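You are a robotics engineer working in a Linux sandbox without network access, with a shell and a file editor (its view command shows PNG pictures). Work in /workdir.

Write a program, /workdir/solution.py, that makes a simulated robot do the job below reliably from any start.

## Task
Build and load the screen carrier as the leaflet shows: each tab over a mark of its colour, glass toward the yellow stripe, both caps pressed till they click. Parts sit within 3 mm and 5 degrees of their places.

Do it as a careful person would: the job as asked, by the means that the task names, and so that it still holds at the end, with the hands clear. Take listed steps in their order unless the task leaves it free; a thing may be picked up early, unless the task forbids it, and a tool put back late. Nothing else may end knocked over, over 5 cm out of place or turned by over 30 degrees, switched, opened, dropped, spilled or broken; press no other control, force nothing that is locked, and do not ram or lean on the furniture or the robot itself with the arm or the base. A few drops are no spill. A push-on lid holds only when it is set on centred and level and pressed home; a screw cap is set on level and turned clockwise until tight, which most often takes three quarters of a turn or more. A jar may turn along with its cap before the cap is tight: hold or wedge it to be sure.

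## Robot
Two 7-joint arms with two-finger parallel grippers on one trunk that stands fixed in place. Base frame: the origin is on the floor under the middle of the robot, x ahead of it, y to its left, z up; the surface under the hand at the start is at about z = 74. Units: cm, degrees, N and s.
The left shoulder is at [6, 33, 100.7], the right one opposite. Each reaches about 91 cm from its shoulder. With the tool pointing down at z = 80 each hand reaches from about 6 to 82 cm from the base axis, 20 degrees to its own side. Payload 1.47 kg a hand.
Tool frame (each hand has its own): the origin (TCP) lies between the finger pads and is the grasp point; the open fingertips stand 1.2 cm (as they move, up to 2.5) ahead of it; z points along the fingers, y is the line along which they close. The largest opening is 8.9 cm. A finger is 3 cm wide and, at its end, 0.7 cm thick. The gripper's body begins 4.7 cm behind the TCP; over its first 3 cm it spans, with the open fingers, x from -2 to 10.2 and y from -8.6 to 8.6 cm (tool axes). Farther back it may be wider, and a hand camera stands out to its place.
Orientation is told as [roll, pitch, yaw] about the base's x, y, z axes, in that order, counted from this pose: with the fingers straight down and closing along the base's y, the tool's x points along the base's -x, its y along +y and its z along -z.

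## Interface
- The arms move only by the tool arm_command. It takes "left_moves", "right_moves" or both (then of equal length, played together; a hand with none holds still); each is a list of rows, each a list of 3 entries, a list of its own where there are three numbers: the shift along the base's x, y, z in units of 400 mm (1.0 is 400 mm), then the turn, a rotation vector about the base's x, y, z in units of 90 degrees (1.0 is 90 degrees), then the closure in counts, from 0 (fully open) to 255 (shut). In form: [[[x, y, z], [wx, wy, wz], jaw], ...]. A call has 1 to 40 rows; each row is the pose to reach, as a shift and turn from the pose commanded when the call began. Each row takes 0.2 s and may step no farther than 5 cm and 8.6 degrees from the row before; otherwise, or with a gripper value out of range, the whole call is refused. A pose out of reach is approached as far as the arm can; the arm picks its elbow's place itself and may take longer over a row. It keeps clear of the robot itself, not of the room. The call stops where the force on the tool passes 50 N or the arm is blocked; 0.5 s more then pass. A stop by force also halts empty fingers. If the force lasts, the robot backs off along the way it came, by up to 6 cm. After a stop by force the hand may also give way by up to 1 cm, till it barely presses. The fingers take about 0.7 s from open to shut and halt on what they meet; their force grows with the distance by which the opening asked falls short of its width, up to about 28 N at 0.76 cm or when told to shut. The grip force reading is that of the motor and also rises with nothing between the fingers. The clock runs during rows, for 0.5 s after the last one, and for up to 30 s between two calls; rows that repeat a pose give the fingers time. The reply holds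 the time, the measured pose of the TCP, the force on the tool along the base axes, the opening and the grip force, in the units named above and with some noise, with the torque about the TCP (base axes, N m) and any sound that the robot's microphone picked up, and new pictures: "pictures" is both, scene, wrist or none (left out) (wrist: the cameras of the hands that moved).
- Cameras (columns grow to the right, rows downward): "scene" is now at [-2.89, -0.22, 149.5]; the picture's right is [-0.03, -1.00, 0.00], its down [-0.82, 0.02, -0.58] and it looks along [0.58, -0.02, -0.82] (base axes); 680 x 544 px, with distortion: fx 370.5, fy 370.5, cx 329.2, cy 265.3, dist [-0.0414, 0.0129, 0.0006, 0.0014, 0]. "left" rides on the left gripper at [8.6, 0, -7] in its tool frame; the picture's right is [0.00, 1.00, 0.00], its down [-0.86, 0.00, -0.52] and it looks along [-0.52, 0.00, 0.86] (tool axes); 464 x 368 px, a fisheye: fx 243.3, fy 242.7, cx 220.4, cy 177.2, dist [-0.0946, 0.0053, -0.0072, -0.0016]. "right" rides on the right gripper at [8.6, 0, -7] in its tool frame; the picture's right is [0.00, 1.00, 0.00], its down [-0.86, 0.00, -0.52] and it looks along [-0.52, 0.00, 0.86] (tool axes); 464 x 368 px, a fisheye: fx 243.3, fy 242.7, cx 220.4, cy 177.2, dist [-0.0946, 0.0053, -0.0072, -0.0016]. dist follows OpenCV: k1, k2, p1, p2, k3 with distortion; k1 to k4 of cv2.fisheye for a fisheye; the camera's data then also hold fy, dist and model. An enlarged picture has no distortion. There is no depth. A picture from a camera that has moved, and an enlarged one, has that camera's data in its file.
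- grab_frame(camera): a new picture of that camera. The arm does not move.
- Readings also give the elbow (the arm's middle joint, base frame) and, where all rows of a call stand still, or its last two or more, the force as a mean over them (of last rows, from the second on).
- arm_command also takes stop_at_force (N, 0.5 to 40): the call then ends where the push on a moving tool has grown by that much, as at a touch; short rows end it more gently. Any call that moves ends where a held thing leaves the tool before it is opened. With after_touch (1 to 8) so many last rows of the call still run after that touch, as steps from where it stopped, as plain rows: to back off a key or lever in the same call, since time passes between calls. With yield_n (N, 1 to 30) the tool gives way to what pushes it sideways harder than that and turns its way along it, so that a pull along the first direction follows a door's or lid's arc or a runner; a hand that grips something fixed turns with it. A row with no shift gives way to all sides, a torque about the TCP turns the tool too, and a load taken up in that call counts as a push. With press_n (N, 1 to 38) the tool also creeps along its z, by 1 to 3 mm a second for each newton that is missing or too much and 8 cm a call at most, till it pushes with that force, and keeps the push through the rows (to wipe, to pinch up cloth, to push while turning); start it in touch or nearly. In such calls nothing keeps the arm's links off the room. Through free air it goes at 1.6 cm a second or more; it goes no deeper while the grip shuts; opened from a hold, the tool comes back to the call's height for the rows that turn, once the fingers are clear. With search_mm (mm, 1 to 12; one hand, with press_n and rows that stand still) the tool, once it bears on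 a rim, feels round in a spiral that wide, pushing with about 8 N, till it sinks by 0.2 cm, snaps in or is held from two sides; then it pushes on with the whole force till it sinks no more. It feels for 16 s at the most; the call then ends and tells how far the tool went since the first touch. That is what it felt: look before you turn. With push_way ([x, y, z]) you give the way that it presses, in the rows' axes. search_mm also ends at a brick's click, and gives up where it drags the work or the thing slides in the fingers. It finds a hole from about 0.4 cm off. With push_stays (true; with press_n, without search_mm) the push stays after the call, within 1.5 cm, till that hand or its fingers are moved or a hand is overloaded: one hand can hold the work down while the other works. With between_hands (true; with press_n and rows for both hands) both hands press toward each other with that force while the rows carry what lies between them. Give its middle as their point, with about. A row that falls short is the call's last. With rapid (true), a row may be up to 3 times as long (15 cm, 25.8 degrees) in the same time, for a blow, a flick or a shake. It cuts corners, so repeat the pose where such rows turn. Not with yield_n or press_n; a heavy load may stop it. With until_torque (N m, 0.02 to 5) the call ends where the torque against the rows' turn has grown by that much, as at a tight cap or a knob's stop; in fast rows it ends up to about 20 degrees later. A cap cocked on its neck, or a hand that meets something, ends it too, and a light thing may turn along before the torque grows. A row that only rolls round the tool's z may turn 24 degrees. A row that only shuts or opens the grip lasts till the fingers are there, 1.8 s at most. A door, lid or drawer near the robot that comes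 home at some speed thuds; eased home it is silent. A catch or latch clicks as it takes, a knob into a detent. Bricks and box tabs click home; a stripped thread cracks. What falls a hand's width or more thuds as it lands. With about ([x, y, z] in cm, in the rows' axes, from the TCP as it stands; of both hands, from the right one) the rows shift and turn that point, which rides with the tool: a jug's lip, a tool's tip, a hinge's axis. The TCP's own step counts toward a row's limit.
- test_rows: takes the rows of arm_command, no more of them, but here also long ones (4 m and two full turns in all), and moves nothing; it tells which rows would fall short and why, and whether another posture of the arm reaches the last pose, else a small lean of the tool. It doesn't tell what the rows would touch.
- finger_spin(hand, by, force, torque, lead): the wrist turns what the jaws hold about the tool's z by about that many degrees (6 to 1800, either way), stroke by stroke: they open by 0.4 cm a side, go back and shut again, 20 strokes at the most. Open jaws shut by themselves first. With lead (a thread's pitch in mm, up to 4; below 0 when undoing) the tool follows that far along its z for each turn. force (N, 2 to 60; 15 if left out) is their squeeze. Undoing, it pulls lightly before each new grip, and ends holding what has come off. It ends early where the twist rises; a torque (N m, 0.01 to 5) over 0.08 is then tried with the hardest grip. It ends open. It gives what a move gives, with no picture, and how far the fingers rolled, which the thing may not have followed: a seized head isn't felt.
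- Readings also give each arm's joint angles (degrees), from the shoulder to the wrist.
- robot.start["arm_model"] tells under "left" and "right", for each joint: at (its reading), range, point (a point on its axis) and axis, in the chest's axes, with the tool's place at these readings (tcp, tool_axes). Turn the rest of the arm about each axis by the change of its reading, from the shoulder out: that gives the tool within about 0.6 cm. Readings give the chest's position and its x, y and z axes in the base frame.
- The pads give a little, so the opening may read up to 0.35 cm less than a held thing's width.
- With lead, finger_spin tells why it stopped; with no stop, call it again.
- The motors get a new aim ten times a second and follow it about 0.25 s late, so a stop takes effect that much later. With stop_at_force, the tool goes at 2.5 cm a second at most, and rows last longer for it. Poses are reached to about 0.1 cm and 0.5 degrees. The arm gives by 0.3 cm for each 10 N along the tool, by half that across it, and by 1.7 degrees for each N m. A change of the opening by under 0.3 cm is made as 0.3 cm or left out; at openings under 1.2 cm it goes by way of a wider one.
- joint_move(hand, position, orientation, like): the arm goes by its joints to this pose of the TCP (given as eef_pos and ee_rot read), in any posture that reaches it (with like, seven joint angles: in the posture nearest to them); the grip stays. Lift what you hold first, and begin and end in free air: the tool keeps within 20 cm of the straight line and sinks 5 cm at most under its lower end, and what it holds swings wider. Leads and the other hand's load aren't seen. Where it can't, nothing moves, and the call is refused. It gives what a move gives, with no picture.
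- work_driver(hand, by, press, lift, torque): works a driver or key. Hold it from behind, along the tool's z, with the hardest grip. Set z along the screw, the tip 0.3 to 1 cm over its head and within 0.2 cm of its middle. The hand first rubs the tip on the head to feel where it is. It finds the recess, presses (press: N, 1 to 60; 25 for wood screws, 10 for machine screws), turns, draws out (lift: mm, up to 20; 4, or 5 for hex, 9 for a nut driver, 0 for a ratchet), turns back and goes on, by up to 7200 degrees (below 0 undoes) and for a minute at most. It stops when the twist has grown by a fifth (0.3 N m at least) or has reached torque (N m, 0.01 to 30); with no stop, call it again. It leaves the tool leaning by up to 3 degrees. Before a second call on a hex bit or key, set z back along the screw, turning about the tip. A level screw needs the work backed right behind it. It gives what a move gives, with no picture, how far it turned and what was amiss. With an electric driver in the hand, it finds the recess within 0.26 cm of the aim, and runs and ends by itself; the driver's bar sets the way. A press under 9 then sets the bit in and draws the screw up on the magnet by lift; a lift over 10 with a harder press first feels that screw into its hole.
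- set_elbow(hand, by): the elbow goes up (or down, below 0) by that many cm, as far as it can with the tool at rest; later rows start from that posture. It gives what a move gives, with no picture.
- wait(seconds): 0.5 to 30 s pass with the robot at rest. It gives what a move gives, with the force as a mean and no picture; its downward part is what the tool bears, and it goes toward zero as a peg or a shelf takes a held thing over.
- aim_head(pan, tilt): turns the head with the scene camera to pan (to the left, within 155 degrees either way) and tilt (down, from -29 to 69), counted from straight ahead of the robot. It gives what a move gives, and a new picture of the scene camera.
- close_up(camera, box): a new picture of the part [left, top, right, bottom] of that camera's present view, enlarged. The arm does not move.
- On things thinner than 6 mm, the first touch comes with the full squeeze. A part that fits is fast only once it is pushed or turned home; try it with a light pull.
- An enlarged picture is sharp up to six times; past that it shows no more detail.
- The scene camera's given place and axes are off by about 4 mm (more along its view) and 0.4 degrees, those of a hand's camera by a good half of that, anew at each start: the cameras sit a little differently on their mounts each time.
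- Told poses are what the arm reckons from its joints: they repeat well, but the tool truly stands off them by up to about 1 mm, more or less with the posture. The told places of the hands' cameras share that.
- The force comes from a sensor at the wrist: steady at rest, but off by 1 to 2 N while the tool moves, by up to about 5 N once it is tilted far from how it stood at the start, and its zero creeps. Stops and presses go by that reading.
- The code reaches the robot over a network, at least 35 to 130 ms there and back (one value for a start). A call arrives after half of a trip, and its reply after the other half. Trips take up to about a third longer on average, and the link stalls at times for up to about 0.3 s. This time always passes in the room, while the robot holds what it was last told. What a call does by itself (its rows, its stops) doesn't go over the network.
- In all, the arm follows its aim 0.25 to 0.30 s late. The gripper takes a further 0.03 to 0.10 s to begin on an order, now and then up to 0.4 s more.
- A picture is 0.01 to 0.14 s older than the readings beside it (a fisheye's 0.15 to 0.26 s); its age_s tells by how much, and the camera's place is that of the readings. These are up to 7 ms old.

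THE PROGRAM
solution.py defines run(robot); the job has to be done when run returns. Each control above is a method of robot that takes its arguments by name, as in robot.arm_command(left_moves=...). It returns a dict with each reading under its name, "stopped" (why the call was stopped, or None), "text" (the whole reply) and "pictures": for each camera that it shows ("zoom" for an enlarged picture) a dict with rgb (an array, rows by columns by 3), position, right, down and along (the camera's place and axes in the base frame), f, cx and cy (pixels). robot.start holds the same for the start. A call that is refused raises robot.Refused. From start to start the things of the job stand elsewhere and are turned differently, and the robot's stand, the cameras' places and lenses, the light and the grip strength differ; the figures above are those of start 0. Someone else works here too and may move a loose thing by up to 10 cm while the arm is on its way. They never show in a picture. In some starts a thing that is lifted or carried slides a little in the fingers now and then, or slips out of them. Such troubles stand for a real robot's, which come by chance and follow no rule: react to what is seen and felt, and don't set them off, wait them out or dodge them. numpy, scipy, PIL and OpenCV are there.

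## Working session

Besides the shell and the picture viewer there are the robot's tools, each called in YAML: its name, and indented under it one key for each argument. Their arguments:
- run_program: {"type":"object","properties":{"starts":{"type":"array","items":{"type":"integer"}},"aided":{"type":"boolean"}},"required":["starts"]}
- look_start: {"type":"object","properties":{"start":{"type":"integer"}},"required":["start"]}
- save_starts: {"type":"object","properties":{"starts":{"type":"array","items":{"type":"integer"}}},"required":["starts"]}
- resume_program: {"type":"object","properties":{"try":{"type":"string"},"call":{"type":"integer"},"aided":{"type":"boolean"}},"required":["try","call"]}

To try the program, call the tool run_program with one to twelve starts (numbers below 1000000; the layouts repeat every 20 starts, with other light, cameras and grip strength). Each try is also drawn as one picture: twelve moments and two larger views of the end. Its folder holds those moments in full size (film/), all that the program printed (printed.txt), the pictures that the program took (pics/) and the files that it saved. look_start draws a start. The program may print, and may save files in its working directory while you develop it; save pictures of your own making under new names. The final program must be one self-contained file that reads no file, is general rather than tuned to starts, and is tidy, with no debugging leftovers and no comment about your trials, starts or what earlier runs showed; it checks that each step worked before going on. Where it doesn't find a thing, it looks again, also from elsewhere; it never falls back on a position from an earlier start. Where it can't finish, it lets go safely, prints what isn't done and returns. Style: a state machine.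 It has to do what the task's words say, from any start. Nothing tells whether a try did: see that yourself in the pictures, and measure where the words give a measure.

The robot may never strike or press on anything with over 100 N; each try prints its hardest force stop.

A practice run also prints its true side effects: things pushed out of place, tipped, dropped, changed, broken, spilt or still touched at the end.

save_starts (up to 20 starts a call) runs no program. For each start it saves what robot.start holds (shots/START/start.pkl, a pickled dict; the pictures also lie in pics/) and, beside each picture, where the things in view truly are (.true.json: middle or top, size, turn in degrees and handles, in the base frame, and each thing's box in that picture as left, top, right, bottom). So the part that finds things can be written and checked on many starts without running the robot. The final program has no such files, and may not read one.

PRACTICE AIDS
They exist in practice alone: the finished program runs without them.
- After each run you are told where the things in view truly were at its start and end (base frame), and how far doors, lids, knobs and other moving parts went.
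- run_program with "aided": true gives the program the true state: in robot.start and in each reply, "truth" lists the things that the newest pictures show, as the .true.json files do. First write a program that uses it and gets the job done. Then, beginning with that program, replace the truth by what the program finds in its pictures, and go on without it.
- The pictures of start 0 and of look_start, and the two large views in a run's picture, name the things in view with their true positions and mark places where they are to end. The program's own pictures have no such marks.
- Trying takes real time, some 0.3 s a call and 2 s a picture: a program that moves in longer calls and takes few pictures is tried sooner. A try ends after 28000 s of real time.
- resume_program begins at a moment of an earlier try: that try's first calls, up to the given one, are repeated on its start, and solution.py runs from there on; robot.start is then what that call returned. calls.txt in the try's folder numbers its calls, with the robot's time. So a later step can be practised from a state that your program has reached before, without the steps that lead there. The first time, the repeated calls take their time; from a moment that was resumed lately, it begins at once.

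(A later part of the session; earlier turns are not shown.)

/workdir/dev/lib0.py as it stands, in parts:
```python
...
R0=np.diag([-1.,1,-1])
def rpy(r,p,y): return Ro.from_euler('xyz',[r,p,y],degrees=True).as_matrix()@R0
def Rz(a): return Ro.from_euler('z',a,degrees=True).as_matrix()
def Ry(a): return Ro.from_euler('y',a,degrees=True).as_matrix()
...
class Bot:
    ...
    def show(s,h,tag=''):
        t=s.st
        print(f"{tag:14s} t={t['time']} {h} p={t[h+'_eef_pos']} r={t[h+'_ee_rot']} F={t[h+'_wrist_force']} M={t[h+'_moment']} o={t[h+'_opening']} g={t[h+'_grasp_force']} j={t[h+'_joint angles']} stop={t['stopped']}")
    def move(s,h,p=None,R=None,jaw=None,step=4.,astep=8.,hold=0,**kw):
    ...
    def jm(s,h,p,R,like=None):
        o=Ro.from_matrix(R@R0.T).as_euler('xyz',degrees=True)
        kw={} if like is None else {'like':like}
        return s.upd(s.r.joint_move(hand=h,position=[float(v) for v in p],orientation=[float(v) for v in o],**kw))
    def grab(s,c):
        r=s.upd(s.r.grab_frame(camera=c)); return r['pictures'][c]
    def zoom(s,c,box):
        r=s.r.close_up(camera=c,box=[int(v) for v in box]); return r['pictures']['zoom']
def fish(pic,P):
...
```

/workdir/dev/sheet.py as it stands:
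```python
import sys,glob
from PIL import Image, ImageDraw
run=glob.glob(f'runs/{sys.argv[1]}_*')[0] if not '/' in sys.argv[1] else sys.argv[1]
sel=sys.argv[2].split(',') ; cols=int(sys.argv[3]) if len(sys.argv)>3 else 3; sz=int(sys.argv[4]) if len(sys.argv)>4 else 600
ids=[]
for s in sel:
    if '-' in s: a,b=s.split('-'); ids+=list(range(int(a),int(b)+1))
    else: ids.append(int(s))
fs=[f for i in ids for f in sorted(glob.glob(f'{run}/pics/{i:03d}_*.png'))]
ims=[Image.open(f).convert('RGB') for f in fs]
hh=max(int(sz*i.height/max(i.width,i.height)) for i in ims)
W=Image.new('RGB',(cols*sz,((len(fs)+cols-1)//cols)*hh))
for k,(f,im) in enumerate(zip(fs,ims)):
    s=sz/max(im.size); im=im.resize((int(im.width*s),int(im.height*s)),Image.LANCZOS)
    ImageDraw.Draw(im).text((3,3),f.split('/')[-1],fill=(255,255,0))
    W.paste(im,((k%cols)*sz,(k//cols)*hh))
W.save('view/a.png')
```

View /workdir/view/a.png

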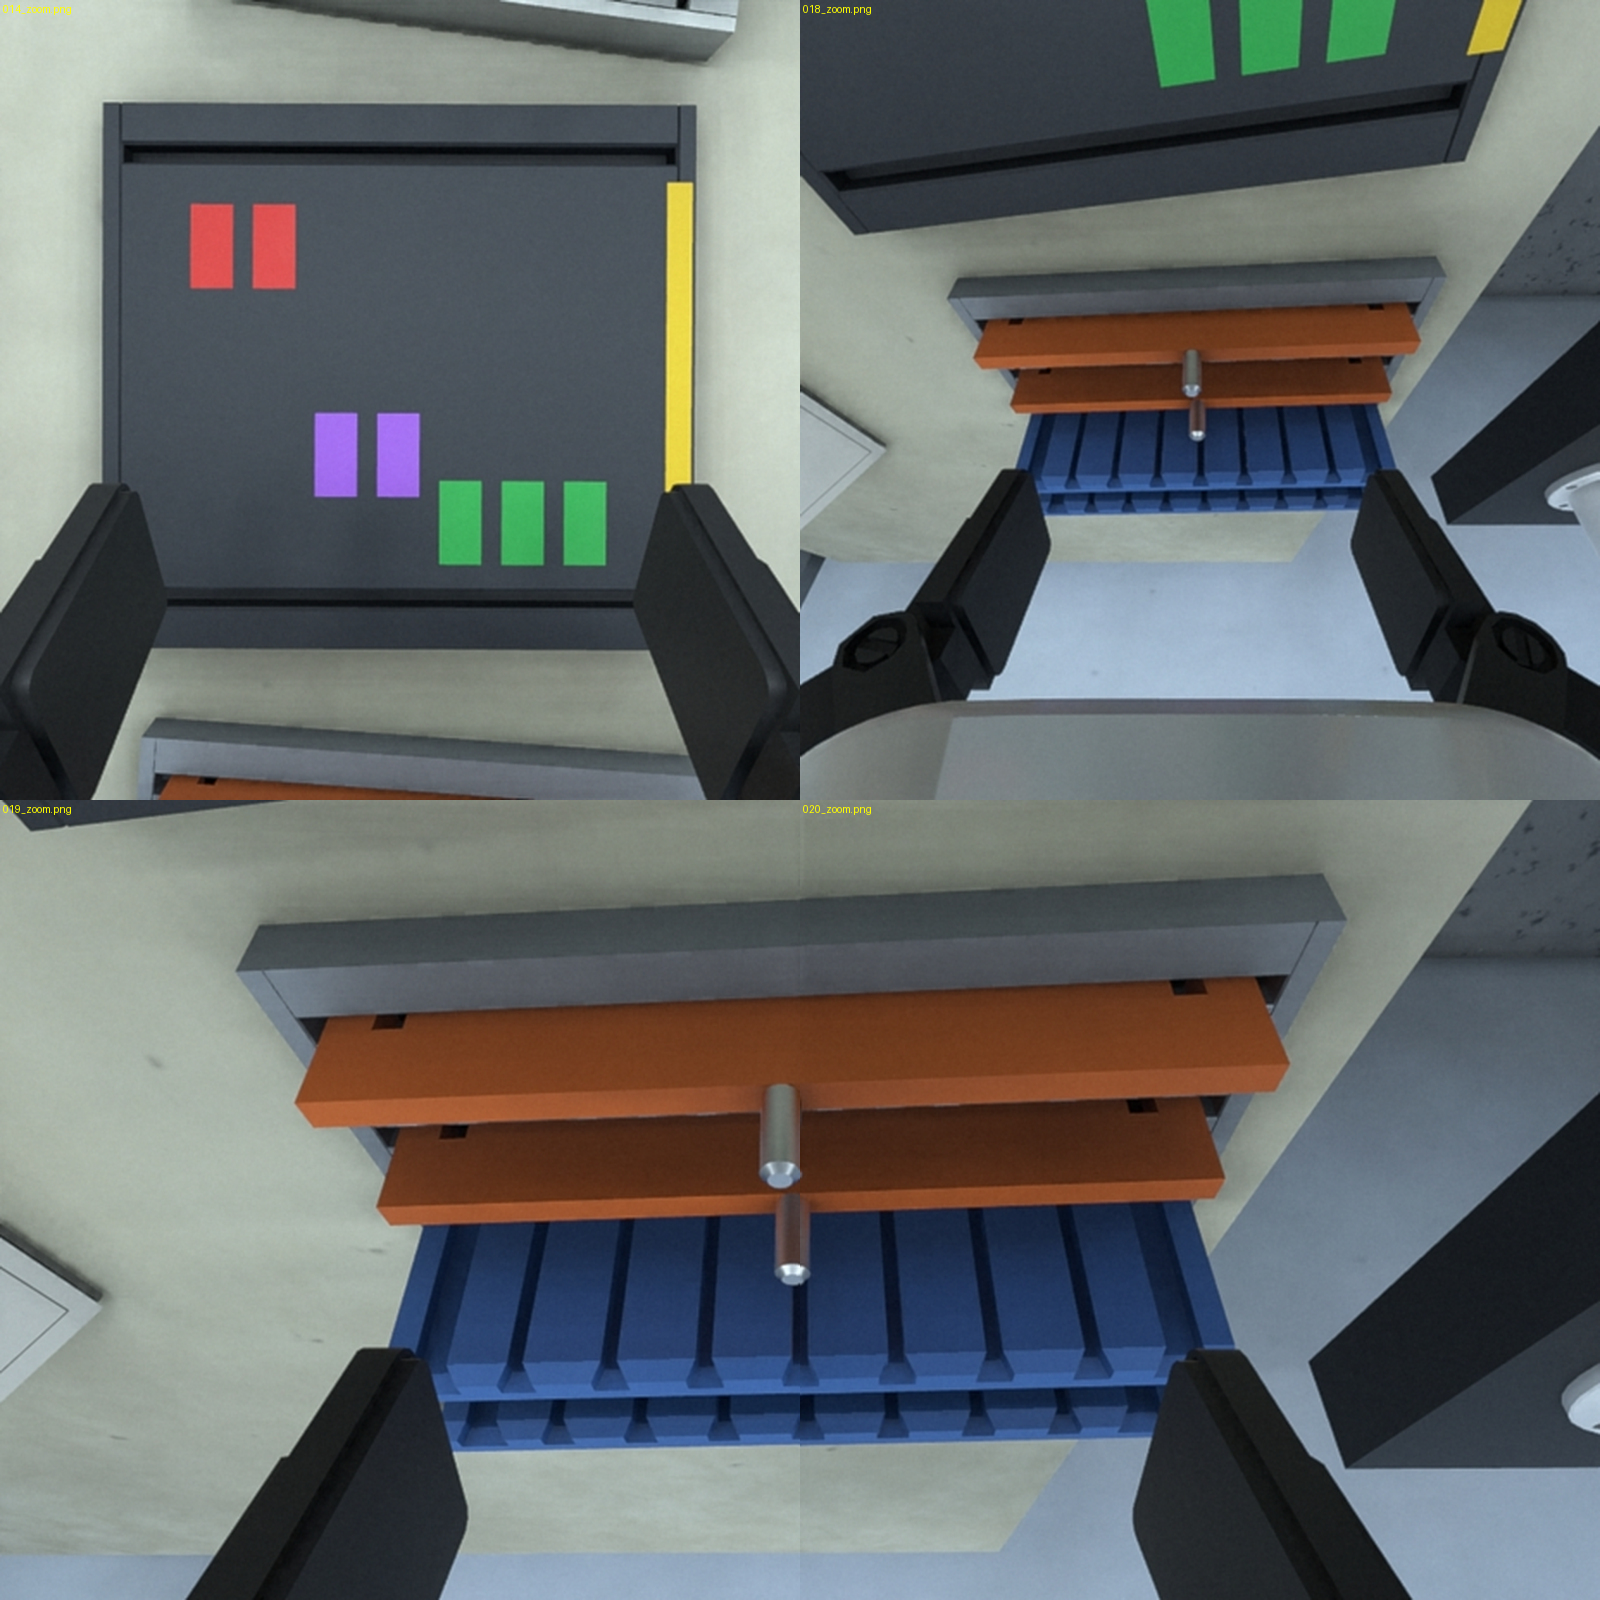

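```bash
cd /workdir; cat > dev/e2.py <<'E'
def run(robot):
    b=Bot(robot)
    def camview(h,cam,yaw,pitch):
        R=Rz(yaw)@Ry(pitch)@R0
        b.move(h,np.array(cam)-R@np.array([8.6,0,-7]),R,hold=2); b.show(h,'view')
    def zooms(h,boxes):
        for bx in boxes: b.zoom(h,bx)
    for j in [40,80,120,160,180,200,210,220,230,240,255,0]:
        b.move('left',jaw=j); print(j,b.st['left_opening'],b.st['left_grasp_force'],b.st['time'])
    b.move('right',[45,-30,108],rpy(0,0,-60))
    b.move('right',[45,-30,108],rpy(0,0,-170))
    b.move('right',[45,-30,108],rpy(0,0,-270))
    camview('right',[45,-14,97],90,-59)
    h='left'
    for (x,y,z,hz) in [(45.8,22.2,80.6,100),(46.4,11.2,79.0,100)]:
        if z<80: x+=3; y+=.15
        b.move(h,[x,y,90],rpy(0,0,3),jaw=170); b.show(h,'above')
        b.move(h,[x,y,z],rpy(0,0,3),step=1.5,hold=2); b.show(h,'down')
        b.move(h,jaw=255,hold=2); b.show(h,'grip')
        b.grab(h)
        b.move(h,[x,y,92],step=1.5); b.show(h,'up')
        b.grab(h)
        b.move(h,[45+(3 if z<80 else 0),8,hz],rpy(0,0,0),hold=3); b.show(h,'show')
        b.grab('right')
        zooms('right',[[90,100,350,260],[90,120,200,230],[165,120,275,230],[240,120,350,230]])
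        b.move(h,[45,5,hz],rpy(0,0,88),hold=3); b.show(h,'show')
        zooms('right',[[140,100,300,260]])
        b.move(h,[x,y,92],rpy(0,0,3),hold=2)
        b.move(h,[x,y,z],rpy(0,0,3),step=1,stop_at_force=6); b.show(h,'down')
        b.move(h,jaw=170); b.move(h,[x,y,92]); b.show(h,'left')
    x,y,z=54.6,35.8,76.3
    b.move(h,[x,y,90],rpy(0,0,8+40),jaw=120)
    b.move(h,[x,y,90],rpy(0,0,8),jaw=120)
    b.move(h,[x,y,z+.2],step=1,stop_at_force=6); b.show(h,'down')
    b.move(h,jaw=255,hold=2); b.show(h,'grip')
    b.move(h,[x,y,92],step=1.5); b.show(h,'up'); b.grab(h)
    b.move(h,[45,8,100],rpy(0,0,0),hold=3); b.show(h,'show')
    zooms('right',[[90,100,350,260],[90,120,200,230]])
    b.move(h,[45,8,100],rpy(-50,0,0),hold=3); b.show(h,'show')
    zooms('right',[[90,100,350,260],[90,120,200,230]])
E
cat dev/lib0.py dev/e2.py > solution.py
```

```text
(no output)
```

run_program:
  starts: [0]

```text
start 0: the program ran to its end; ended at 97 s after 64 calls; force stops 0; side effects: carrier keeper is still touched; picture: runs/005_start0/film.png
truly, at the start (base frame, cm): carrier base middle [49.6, -5.1, 74.8], turned -83.0 degrees; ribbed side panel middle [45.8, 22.2, 77.8], turned -87.0 degrees; notched cross rail middle [46.2, 15.0, 77.3], turned 3.0 degrees; ribbed side panel middle [46.0, 18.5, 77.8], turned -87.0 degrees; notched cross rail middle [46.4, 11.2, 77.3], turned 3.0 degrees; keeper bar middle [54.6, 35.8, 74.5], turned 98.0 degrees; green-tabbed screen middle [52.2, -28.6, 78.9], turned -91.0 degrees; green-tabbed screen middle [43.5, -28.5, 78.9], turned -91.0 degrees; green-tabbed screen middle [58.0, -28.7, 78.9], turned 89.0 degrees; purple-tabbed screen middle [40.6, -28.5, 79.0], turned -91.0 degrees; purple-tabbed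 screen middle [49.3, -28.6, 79.0], turned 89.0 degrees; red-tabbed screen middle [46.4, -28.5, 79.1], turned -91.0 degrees; red-tabbed screen middle [55.1, -28.6, 79.1], turned -91.0 degrees; locking cap middle [59.6, -42.6, 74.8], turned -136.0 degrees; locking cap middle [66.4, -28.7, 74.8], turned 134.0 degrees; slotted screen holder middle [49.3, -28.6, 75.1], turned -91.0 degrees
truly, at the end (base frame, cm): carrier base middle [49.6, -5.1, 74.8], turned -83.0 degrees; ribbed side panel middle [45.8, 22.2, 77.8], turned -87.0 degrees; notched cross rail middle [46.2, 15.0, 77.3], turned 3.0 degrees; ribbed side panel middle [46.0, 18.4, 77.8], turned -87.0 degrees; notched cross rail middle [46.4, 11.2, 77.3], turned 3.0 degrees; keeper bar middle [45.1, 6.4, 98.6], turned 90.0 degrees; green-tabbed screen middle [43.5, -28.5, 78.9], turned -91.0 degrees; green-tabbed screen middle [58.0, -28.7, 78.9], turned 89.0 degrees; purple-tabbed screen middle [40.6, -28.5, 79.0], turned -91.0 degrees; purple-tabbed screen middle [49.3, -28.6, 79.0], turned 89.0 degrees; red-tabbed screen middle [46.4, -28.5, 79.1], turned -91.0 degrees; slotted panel holder middle [46.1, 16.9, 74.7], turned -87.0 degrees; slotted screen holder middle [49.3, -28.6, 75.1], turned -91.0 degrees; carrier leaflet middle [82.4, 6.0, 87.3], turned -86.0 degrees
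 left p=[45.82, 22.19, 91.99] r=[0.1, -0.2, 3.2] F=[0.0, 0.5, -0.3] M=[-0.06, 0.01, 0.0] o=2.96 g=0.1 j=[20.1, -7.7, -4.7, 133.5, -0.9, 53.9, -160.8] stop=None
above          t=51.7 left p=[49.41, 11.41, 89.94] r=[-0.3, 0.1, 3.2] F=[0.3, 0.0, -0.1] M=[-0.01, 0.05, -0.01] o=2.96 g=0.2 j=[25.1, 7.2, 1.2, 119.9, 0.2, 52.8, -150.5] stop=None
down           t=55.2 left p=[49.39, 11.3, 79.0] r=[0.3, 0.2, 2.8] F=[0.2, -0.1, -0.3] M=[0.01, 0.04, 0.0] o=2.96 g=0.1 j=[24.8, 19.0, 1.8, 124.6, -1.3, 36.8, -149.7] stop=None
grip           t=56.8 left p=[49.4, 11.3, 79.01] r=[0.3, 0.2, 2.8] F=[-0.7, 0.3, 1.3] M=[-0.02, -0.09, 0.01] o=0.81 g=28.1 j=[24.8, 19.0, 1.8, 124.6, -1.2, 36.8, -149.7] stop=None
up             t=59.3 left p=[49.34, 11.39, 91.98] r=[0.3, 0.2, 2.8] F=[0.1, 0.0, -0.7] M=[0.01, 0.01, 0.0] o=0.81 g=28.2 j=[23.5, 5.9, 3.1, 117.9, -0.6, 56.6, -150.3] stop=None
show           t=61.2 left p=[48.02, 7.92, 100.03] r=[0.0, -0.2, 0.1] F=[0.3, 0.1, -0.8] M=[-0.01, 0.03, 0.0] o=0.81 g=28.0 j=[25.4, 2.5, 5.6, 108.5, -0.3, 68.8, -148.8] stop=None
show           t=64.9 left p=[45.01, 5.04, 100.0] r=[-0.2, 0.3, 87.9] F=[0.1, 0.3, -0.5] M=[-0.03, 0.03, 0.0] o=0.81 g=27.5 j=[28.0, 0.6, 7.6, 110.9, 0.1, 68.1, -56.5] stop=None
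down           t=74.1 left p=[49.45, 11.33, 79.02] r=[0.0, 0.2, 3.0] F=[0.1, 0.2, 1.4] M=[-0.02, 0.3, -0.03] o=0.81 g=28.4 j=[25.1, 18.9, 1.4, 124.7, -0.6, 36.5, -150.1] stop=None
left           t=76.6 left p=[49.38, 11.41, 92.01] r=[0.0, -0.3, 3.0] F=[0.1, 0.1, -0.1] M=[-0.02, 0.03, -0.01] o=2.91 g=0.0 j=[24.0, 5.4, 2.6, 118.6, -0.4, 55.7, -150.2] stop=None
down           t=86.5 left p=[54.54, 35.76, 76.44] r=[0.3, -0.2, 8.1] F=[-0.2, 0.2, 0.2] M=[-0.02, -0.03, 0.0] o=4.73 g=0.1 j=[-2.1, 22.3, -1.1, 125.1, 0.2, 32.4, -175.1] stop=None
grip           t=88.3 left p=[54.57, 35.8, 76.57] r=[0.3, -0.2, 8.1] F=[-0.4, 0.1, 2.5] M=[-0.05, 0.3, 0.02] o=2.39 g=28.1 j=[-2.1, 22.2, -1.1, 125.1, 0.2, 32.5, -175.2] stop=None
up             t=91.1 left p=[54.63, 35.72, 91.98] r=[0.3, -0.2, 8.1] F=[0.3, 0.3, -0.9] M=[-0.04, 0.05, -0.01] o=2.39 g=28.0 j=[-2.9, 6.0, -0.2, 117.9, -0.3, 56.0, -174.9] stop=None
show           t=94.0 left p=[44.96, 8.03, 99.98] r=[0.0, 0.1, -0.3] F=[0.2, 0.4, -0.8] M=[-0.06, 0.03, 0.0] o=2.39 g=27.7 j=[14.7, -2.5, 17.6, 114.2, 0.9, 68.3, -148.3] stop=None
show           t=96.9 left p=[45.06, 8.0, 99.93] r=[-50.0, 0.2, 0.2] F=[-0.4, 0.0, 0.2] M=[0.11, 0.0, 0.06] o=2.39 g=27.7 j=[90.9, -34.5, -68.2, 137.8, 23.4, 38.0, -175.3] stop=None
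```

```bash
cd /workdir; ls runs/005_start0/pics | grep png | tr '\n' ' '; head -24 runs/005_start0/printed.txt; python dev/sheet.py 005 20-52 4 500
```

```text
000_left.png 000_right.png 000_scene.png 025_left.png 027_left.png 030_right.png 031_zoom.png 032_zoom.png 033_zoom.png 034_zoom.png 036_zoom.png 047_left.png 049_left.png 052_right.png 053_zoom.png 054_zoom.png 055_zoom.png 056_zoom.png 058_zoom.png 072_left.png 075_zoom.png 076_zoom.png 078_zoom.png 079_zoom.png 40 7.49 0.1 1.0
80 6.08 0.1 2.0
120 4.68 0.1 3.1
160 3.28 0.0 4.1
180 2.6 0.0 5.1
200 1.87 0.1 6.1
210 1.61 0.0 6.9
220 1.2 0.1 7.8
230 0.81 0.1 9.1
240 0.52 0.1 10.2
255 0.0 21.0 11.2
0 8.89 0.0 12.6
view           t=24.3 right p=[44.96, -3.54, 100.75] r=[-0.2, -58.6, 90.0] F=[2.6, -0.3, -0.8] M=[0.12, 0.2, 0.33] o=8.89 g=0.0 j=[-87.8, -82.2, 66.9, 135.4, 123.3, 134.5, 71.7] stop=None
above          t=25.9 left p=[45.8, 22.2, 90.0] r=[-0.1, -0.1, 3.0] F=[0.4, 0.5, 0.4] M=[-0.06, 0.04, -0.01] o=2.99 g=0.1 j=[20.6, -6.0, -5.3, 135.3, -0.7, 50.6, -161.3] stop=None
down           t=28.4 left p=[45.82, 22.22, 80.56] r=[0.1, 0.1, 3.0] F=[0.3, 0.2, 0.2] M=[-0.02, 0.03, 0.0] o=2.99 g=0.1 j=[20.2, 5.7, -5.0, 140.3, 0.8, 34.2, -162.4] stop=None
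grip           t=30.0 left p=[45.82, 22.23, 80.57] r=[0.2, 0.1, 3.0] F=[-0.5, 0.9, 1.8] M=[0.02, 0.15, -0.04] o=1.09 g=28.0 j=[20.2, 5.7, -5.0, 140.3, 0.6, 34.2, -162.3] stop=None
up             t=32.2 left p=[45.77, 22.16, 92.05] r=[0.1, 0.1, 3.0] F=[0.2, 0.1, -1.5] M=[-0.02, 0.03, 0.0] o=1.09 g=28.4 j=[19.9, -7.6, -4.5, 133.3, -0.8, 54.5, -161.1] stop=None
show           t=34.5 left p=[45.01, 8.01, 99.98] r=[-0.3, 0.0, -0.1] F=[0.4, 0.1, -1.0] M=[-0.01, 0.06, 0.0] o=1.09 g=28.0 j=[27.5, -2.5, 4.9, 114.3, 0.5, 68.0, -147.9] stop=None
show           t=38.5 left p=[44.69, 5.21, 99.83] r=[0.5, -0.2, 86.5] F=[-8.6, 9.3, 0.3] M=[-0.2, 0.01, -1.08] o=1.61 g=27.9 j=[27.9, 0.6, 7.7, 110.9, 0.1, 69.0, -57.8] stop=None
down           t=47.1 left p=[45.87, 22.16, 81.61] r=[0.0, -0.6, 3.2] F=[-0.5, 1.1, 0.4] M=[0.07, 0.01, 0.01] o=1.12 g=27.8 j=[20.4, 4.0, -5.1, 140.5, 0.2, 34.9, -161.7] stop=stopped in row 12 (left hand): the force on the tool changed by as much as was asked; the commanded pose now lies on the row's line, as far along as the tool got
left           t=49.7 left p=[45.82, 22.19, 91.99] r=[0.1, -0.2, 3.2] F=[0.0, 0.5, -0.3] M=[-0.06, 0.01, 0.0] o=2.96 g=0.1 j=[20.1, -7.7, -4.7, 133.5, -0.9, 53.9, -160.8] stop=None
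above          t=51.7 left p=[49.41, 11.41, 89.94] r=[-0.3, 0.1, 3.2] F=[0.3, 0.0, -0.1] M=[-0.01, 0.05, -0.01] o=2.96 g=0.2 j=[25.1, 7.2, 1.2, 119.9, 0.2, 52.8, -150.5] stop=None
down           t=55.2 left p=[49.39, 11.3, 79.0] r=[0.3, 0.2, 2.8] F=[0.2, -0.1, -0.3] M=[0.01, 0.04, 0.0] o=2.96 g=0.1 j=[24.8, 19.0, 1.8, 124.6, -1.3, 36.8, -149.7] stop=None
grip           t=56.8 left p=[49.4, 11.3, 79.01] r=[0.3, 0.2, 2.8] F=[-0.7, 0.3, 1.3] M=[-0.02, -0.09, 0.01] o=0.81 g=28.1 j=[24.8, 19.0, 1.8, 124.6, -1.2, 36.8, -149.7] stop=None
```

View /workdir/view/a.png

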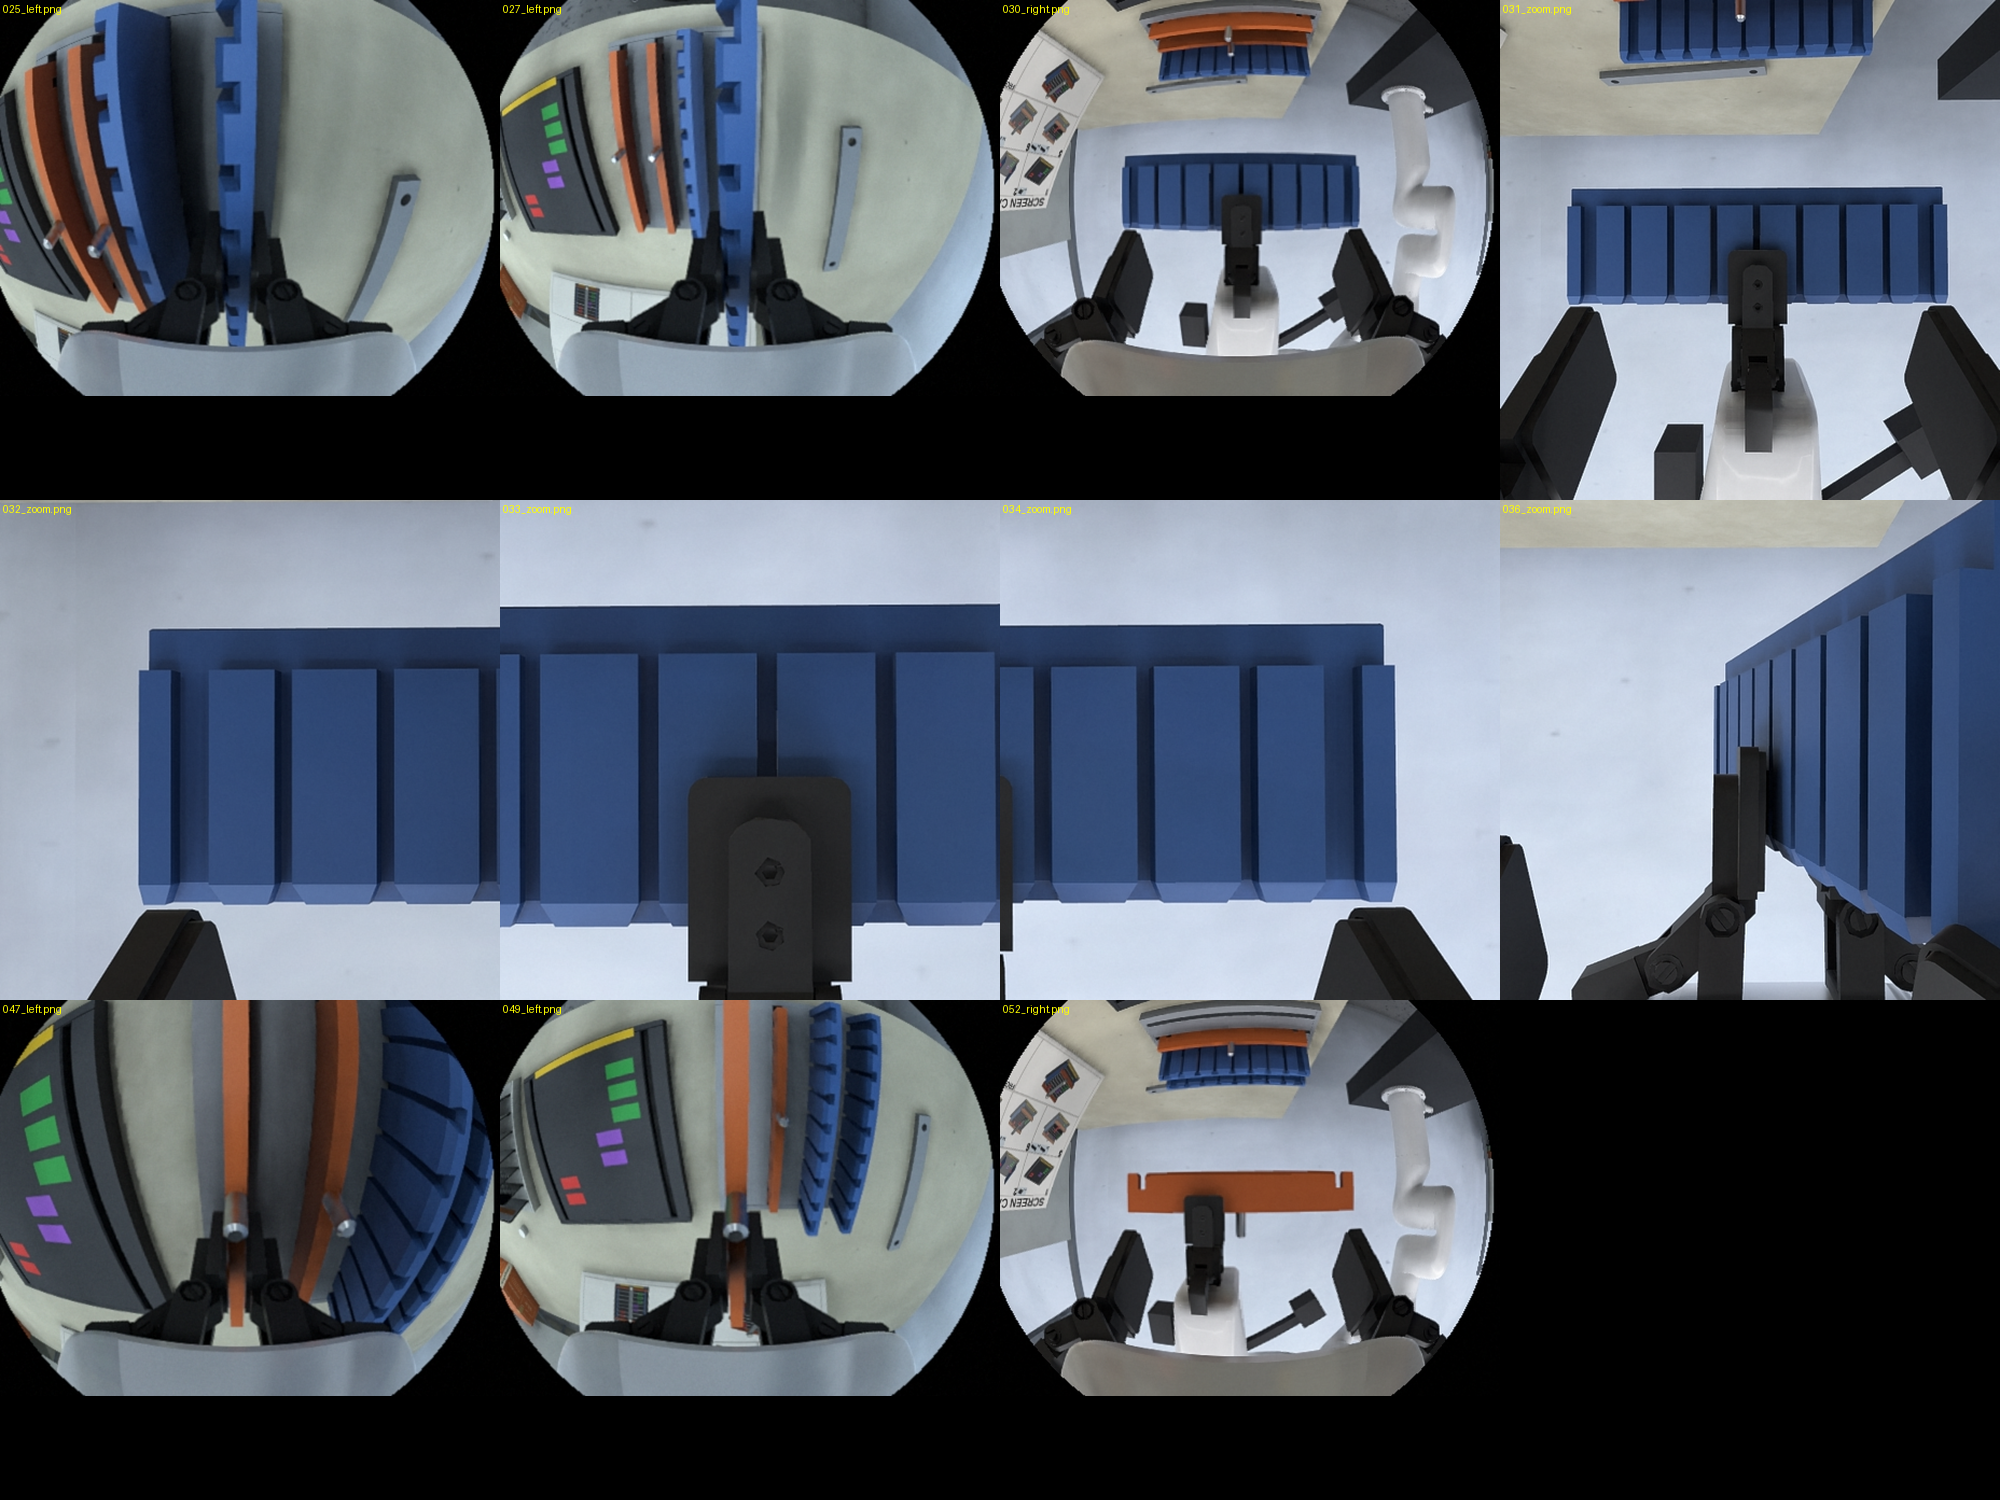

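```bash
cd /workdir; cat > dev/rect.py <<'E'
import sys,glob,json,numpy as np,cv2
sys.path.insert(0,'dev')
from lib0 import *
from PIL import Image
def load(run,i,kind='*'):
    run=glob.glob(f'runs/{run}_*')[0]
    f=glob.glob(f'{run}/pics/{i:03d}_{kind}.png')[0]
    p=json.load(open(f[:-4]+'.json'))
    for k in ['position','right','down','along','dist']:
        if k in p: p[k]=np.array(p[k],float)
    p['rgb']=np.array(Image.open(f).convert('RGB')); return p
def rect(p,o,ex,ey,xr,yr,s=100,gain=1.,grid=True):
    o,ex,ey=map(lambda v:np.array(v,float),(o,ex,ey))
    xs=np.arange(xr[0],xr[1],1/s); ys=np.arange(yr[1],yr[0],-1/s)
    X,Y=np.meshgrid(xs,ys)
    uv=fish(p,o+X.reshape(-1,1)*ex+Y.reshape(-1,1)*ey).astype(np.float32)
    im=cv2.remap(p['rgb'],uv[:,0].reshape(X.shape),uv[:,1].reshape(X.shape),cv2.INTER_CUBIC)
    im=(255*(im/255.)**(1/gain)).astype(np.uint8)
    if grid:
        ov=im.copy()
        for x in np.arange(np.ceil(xr[0]),xr[1]):
            u=int(round((x-xr[0])*s)); cv2.line(ov,(u,0),(u,im.shape[0]),(255,255,0),1); cv2.putText(im,f'{x:.0f}',(u+2,14),0,.5,(255,0,0),1);cv2.putText(ov,f'{x:.0f}',(u+2,14),0,.5,(255,0,0),1)
        for y in np.arange(np.ceil(yr[0]),yr[1]):
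            v=int(round((yr[1]-y)*s)); cv2.line(ov,(0,v),(im.shape[1],v),(255,255,0),1); cv2.putText(im,f'{y:.0f}',(2,v-2),0,.5,(255,0,0),1);cv2.putText(ov,f'{y:.0f}',(2,v-2),0,.5,(255,0,0),1)
        im=cv2.addWeighted(im,.7,ov,.3,0)
    return im
def stack(ims,f='view/a.png'):
    w=max(i.shape[1] for i in ims)
    Image.fromarray(np.vstack([np.pad(i,((0,4),(0,w-i.shape[1]),(0,0))) for i in ims])).save(f)
E
python -c "
import sys; sys.path.insert(0,'dev')
from rect import *
a=rect(load('005',32),[45,7.45,100],[1,0,0],[0,0,1],(1,11.5),(-6.8,1.2),90,1.5)
b=rect(load('005',34),[45,7.45,100],[1,0,0],[0,0,1],(-11.5,-1),(-6.8,1.2),90,1.5)
c=rect(load('005',54),[45,7.52,100],[1,0,0],[0,0,1],(1,11.5),(-5.2,1.8),90,1.5)
d=rect(load('005',55),[45,7.52,100],[1,0,0],[0,0,1],(-5,5.5),(-5.2,1.8),90,1.5)
e=rect(load('005',76),[45,6.8,100],[1,0,0],[0,0,1],(1,11.5),(-3,0),90,1.5)
f=rect(load('005',75),[45,6.8,100],[1,0,0],[0,0,1],(-11.5,-1),(-3,0),90,1.5)
stack([np.hstack([b,a]),np.hstack([d,c]),np.hstack([f,e])])
"
```

```text
(no output)
```

View /workdir/view/a.png

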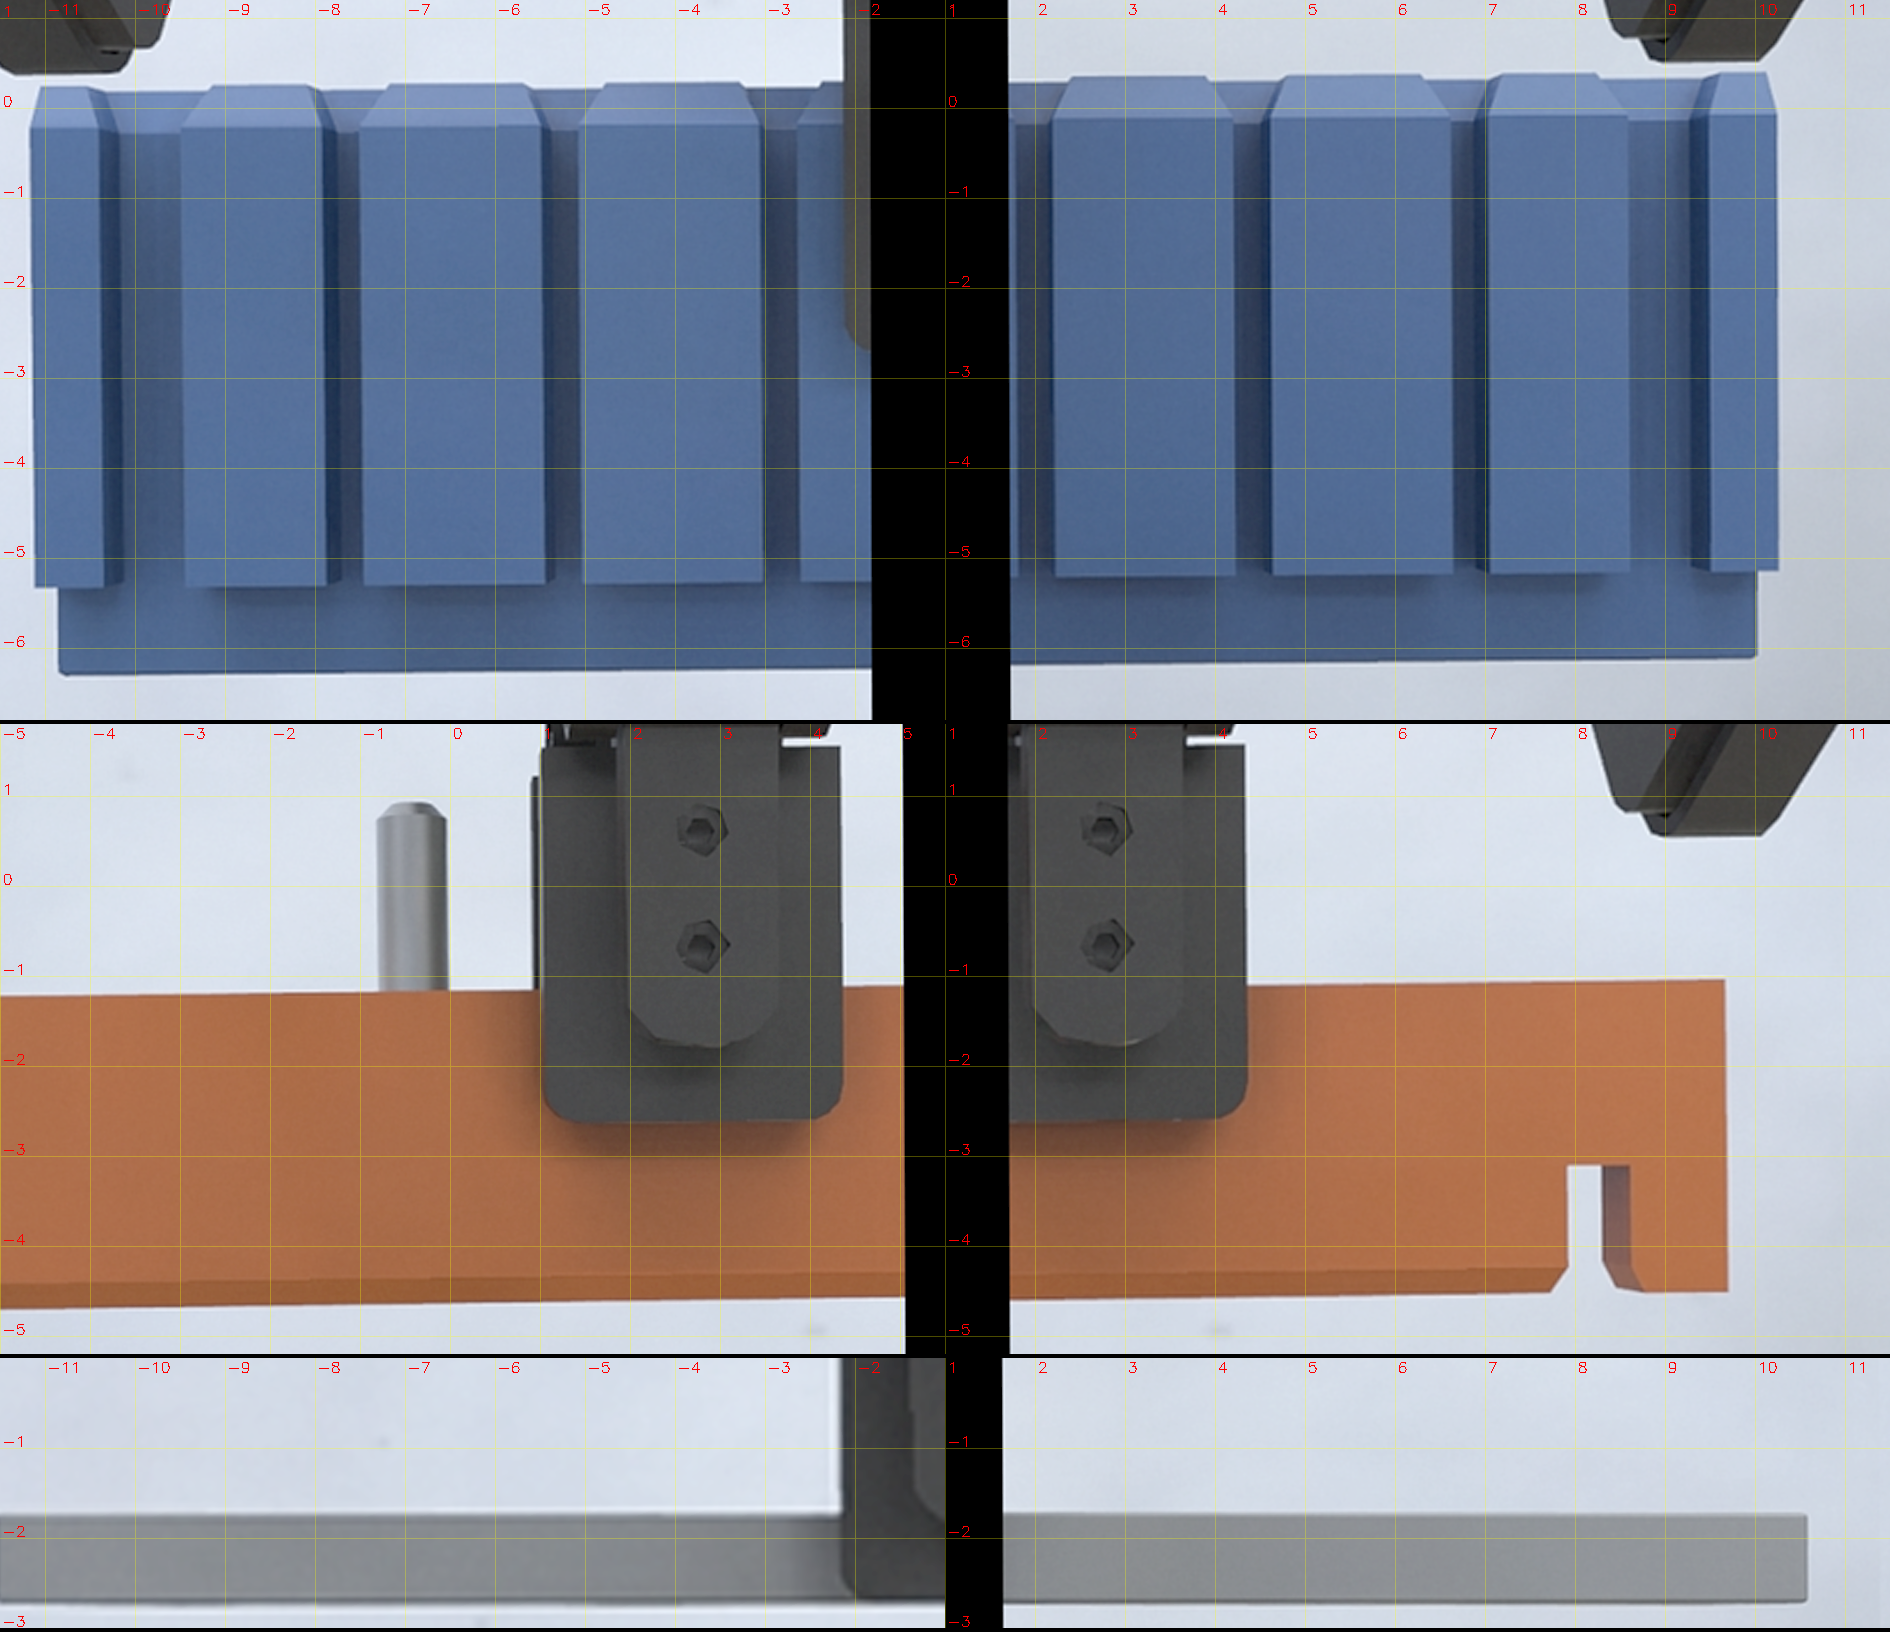

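```bash
cd /workdir; cat > dev/e3.py <<'E'
def run(robot):
    b=Bot(robot)
    def camview(h,cam,yaw,pitch):
        R=Rz(yaw)@Ry(pitch)@R0
        b.move(h,np.array(cam)-R@np.array([8.6,0,-7]),R,hold=2); b.show(h,'view')
    def zooms(h,boxes):
        for bx in boxes: b.zoom(h,bx)
    C=[[170,127,270,227]]
    # bar and base, left hand
    b.move('left',[45,25,105],rpy(0,0,90))
    camview('left',[54.6-9.4,35.8-1.3,92],98,31); zooms('left',C)
    camview('left',[54.6,35.8,100],98,31); zooms('left',[[110,100,330,250]])
    c=np.array([49.6,-5.1,0]); a=Rz(7)
    for sx in (-1,1):
      for sy in (1,):
        camview('left',c+a@[sx*9.5,sy*8.6,0]+[0,0,93],97,31); zooms('left',C)
    camview('left',c+a@[0,-8.6,0]+[0,0,99],97,31); zooms('left',[[110,100,330,250]])
    camview('left',[45.2,18.5+.3,99],93,31); zooms('left',[[110,127,210,227],[230,127,330,227]])
    b.move('left',[45,25,108],rpy(0,0,180))
    b.move('left',[45,25,108],rpy(0,0,270))
    camview('left',[45,9,97],270,-59)
    h='right'
    b.move(h,[45,-30,105],rpy(0,0,-91))
    camview(h,[49.3,-28.6,106],-91,31); zooms(h,[[100,70,340,290]])
    camview(h,[49.3,-36,99],-91,31); zooms(h,C)
    b.move(h,[45,-30,105],rpy(0,0,-181))
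    camview(h,[58,-28.6,102],-181,0); b.grab(h); zooms(h,[[100,20,340,260]])
    b.move(h,[45,-30,105],rpy(0,0,-91))
    for (x,y) in [(40.6,-28.5),(46.4,-28.55),(58,-28.7)]:
        z=82.3
        b.move(h,[x,y,92],rpy(0,0,-91),jaw=205); b.show(h,'above')
        b.move(h,[x,y,z],rpy(0,0,-91),step=1.5,hold=2); b.show(h,'down')
        b.move(h,jaw=255,hold=2); b.show(h,'grip')
        b.grab(h)
        b.move(h,[x,y,95],step=1.5); b.show(h,'up')
        b.move(h,[45,-13,101],rpy(0,0,-180),hold=3); b.show(h,'show')
        zooms('left',[[110,80,330,260]])
        if x<41:
            zooms('left',[[115,120,225,230],[215,120,325,230]])
        b.move(h,[x,y,95],rpy(0,0,-91),hold=2)
        b.move(h,[x,y,z],rpy(0,0,-91),step=1,stop_at_force=6); b.show(h,'down')
        b.move(h,jaw=205); b.move(h,[x,y,92]); b.show(h,'left')
    x,y,z=59.6,-42.6,76.6
    b.move(h,[x,y,92],rpy(0,0,-91),jaw=130)
    b.move(h,[x,y,z],step=1,stop_at_force=6); b.show(h,'down')
    b.move(h,jaw=255,hold=2); b.show(h,'grip')
    b.move(h,[x,y,97],step=1.5); b.show(h,'up'); b.grab(h)
    b.move(h,[45,-8,99],rpy(0,0,-91),hold=3); b.show(h,'show')
    zooms('left',[[180,137,260,217]])
    b.move(h,[45,-8,98],rpy(70,0,0)@R0.T@rpy(0,0,-91),hold=3); b.show(h,'show')
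    zooms('left',[[180,137,260,217]])
E
cat dev/lib0.py dev/e3.py > solution.py
```

```text
(no output)
```

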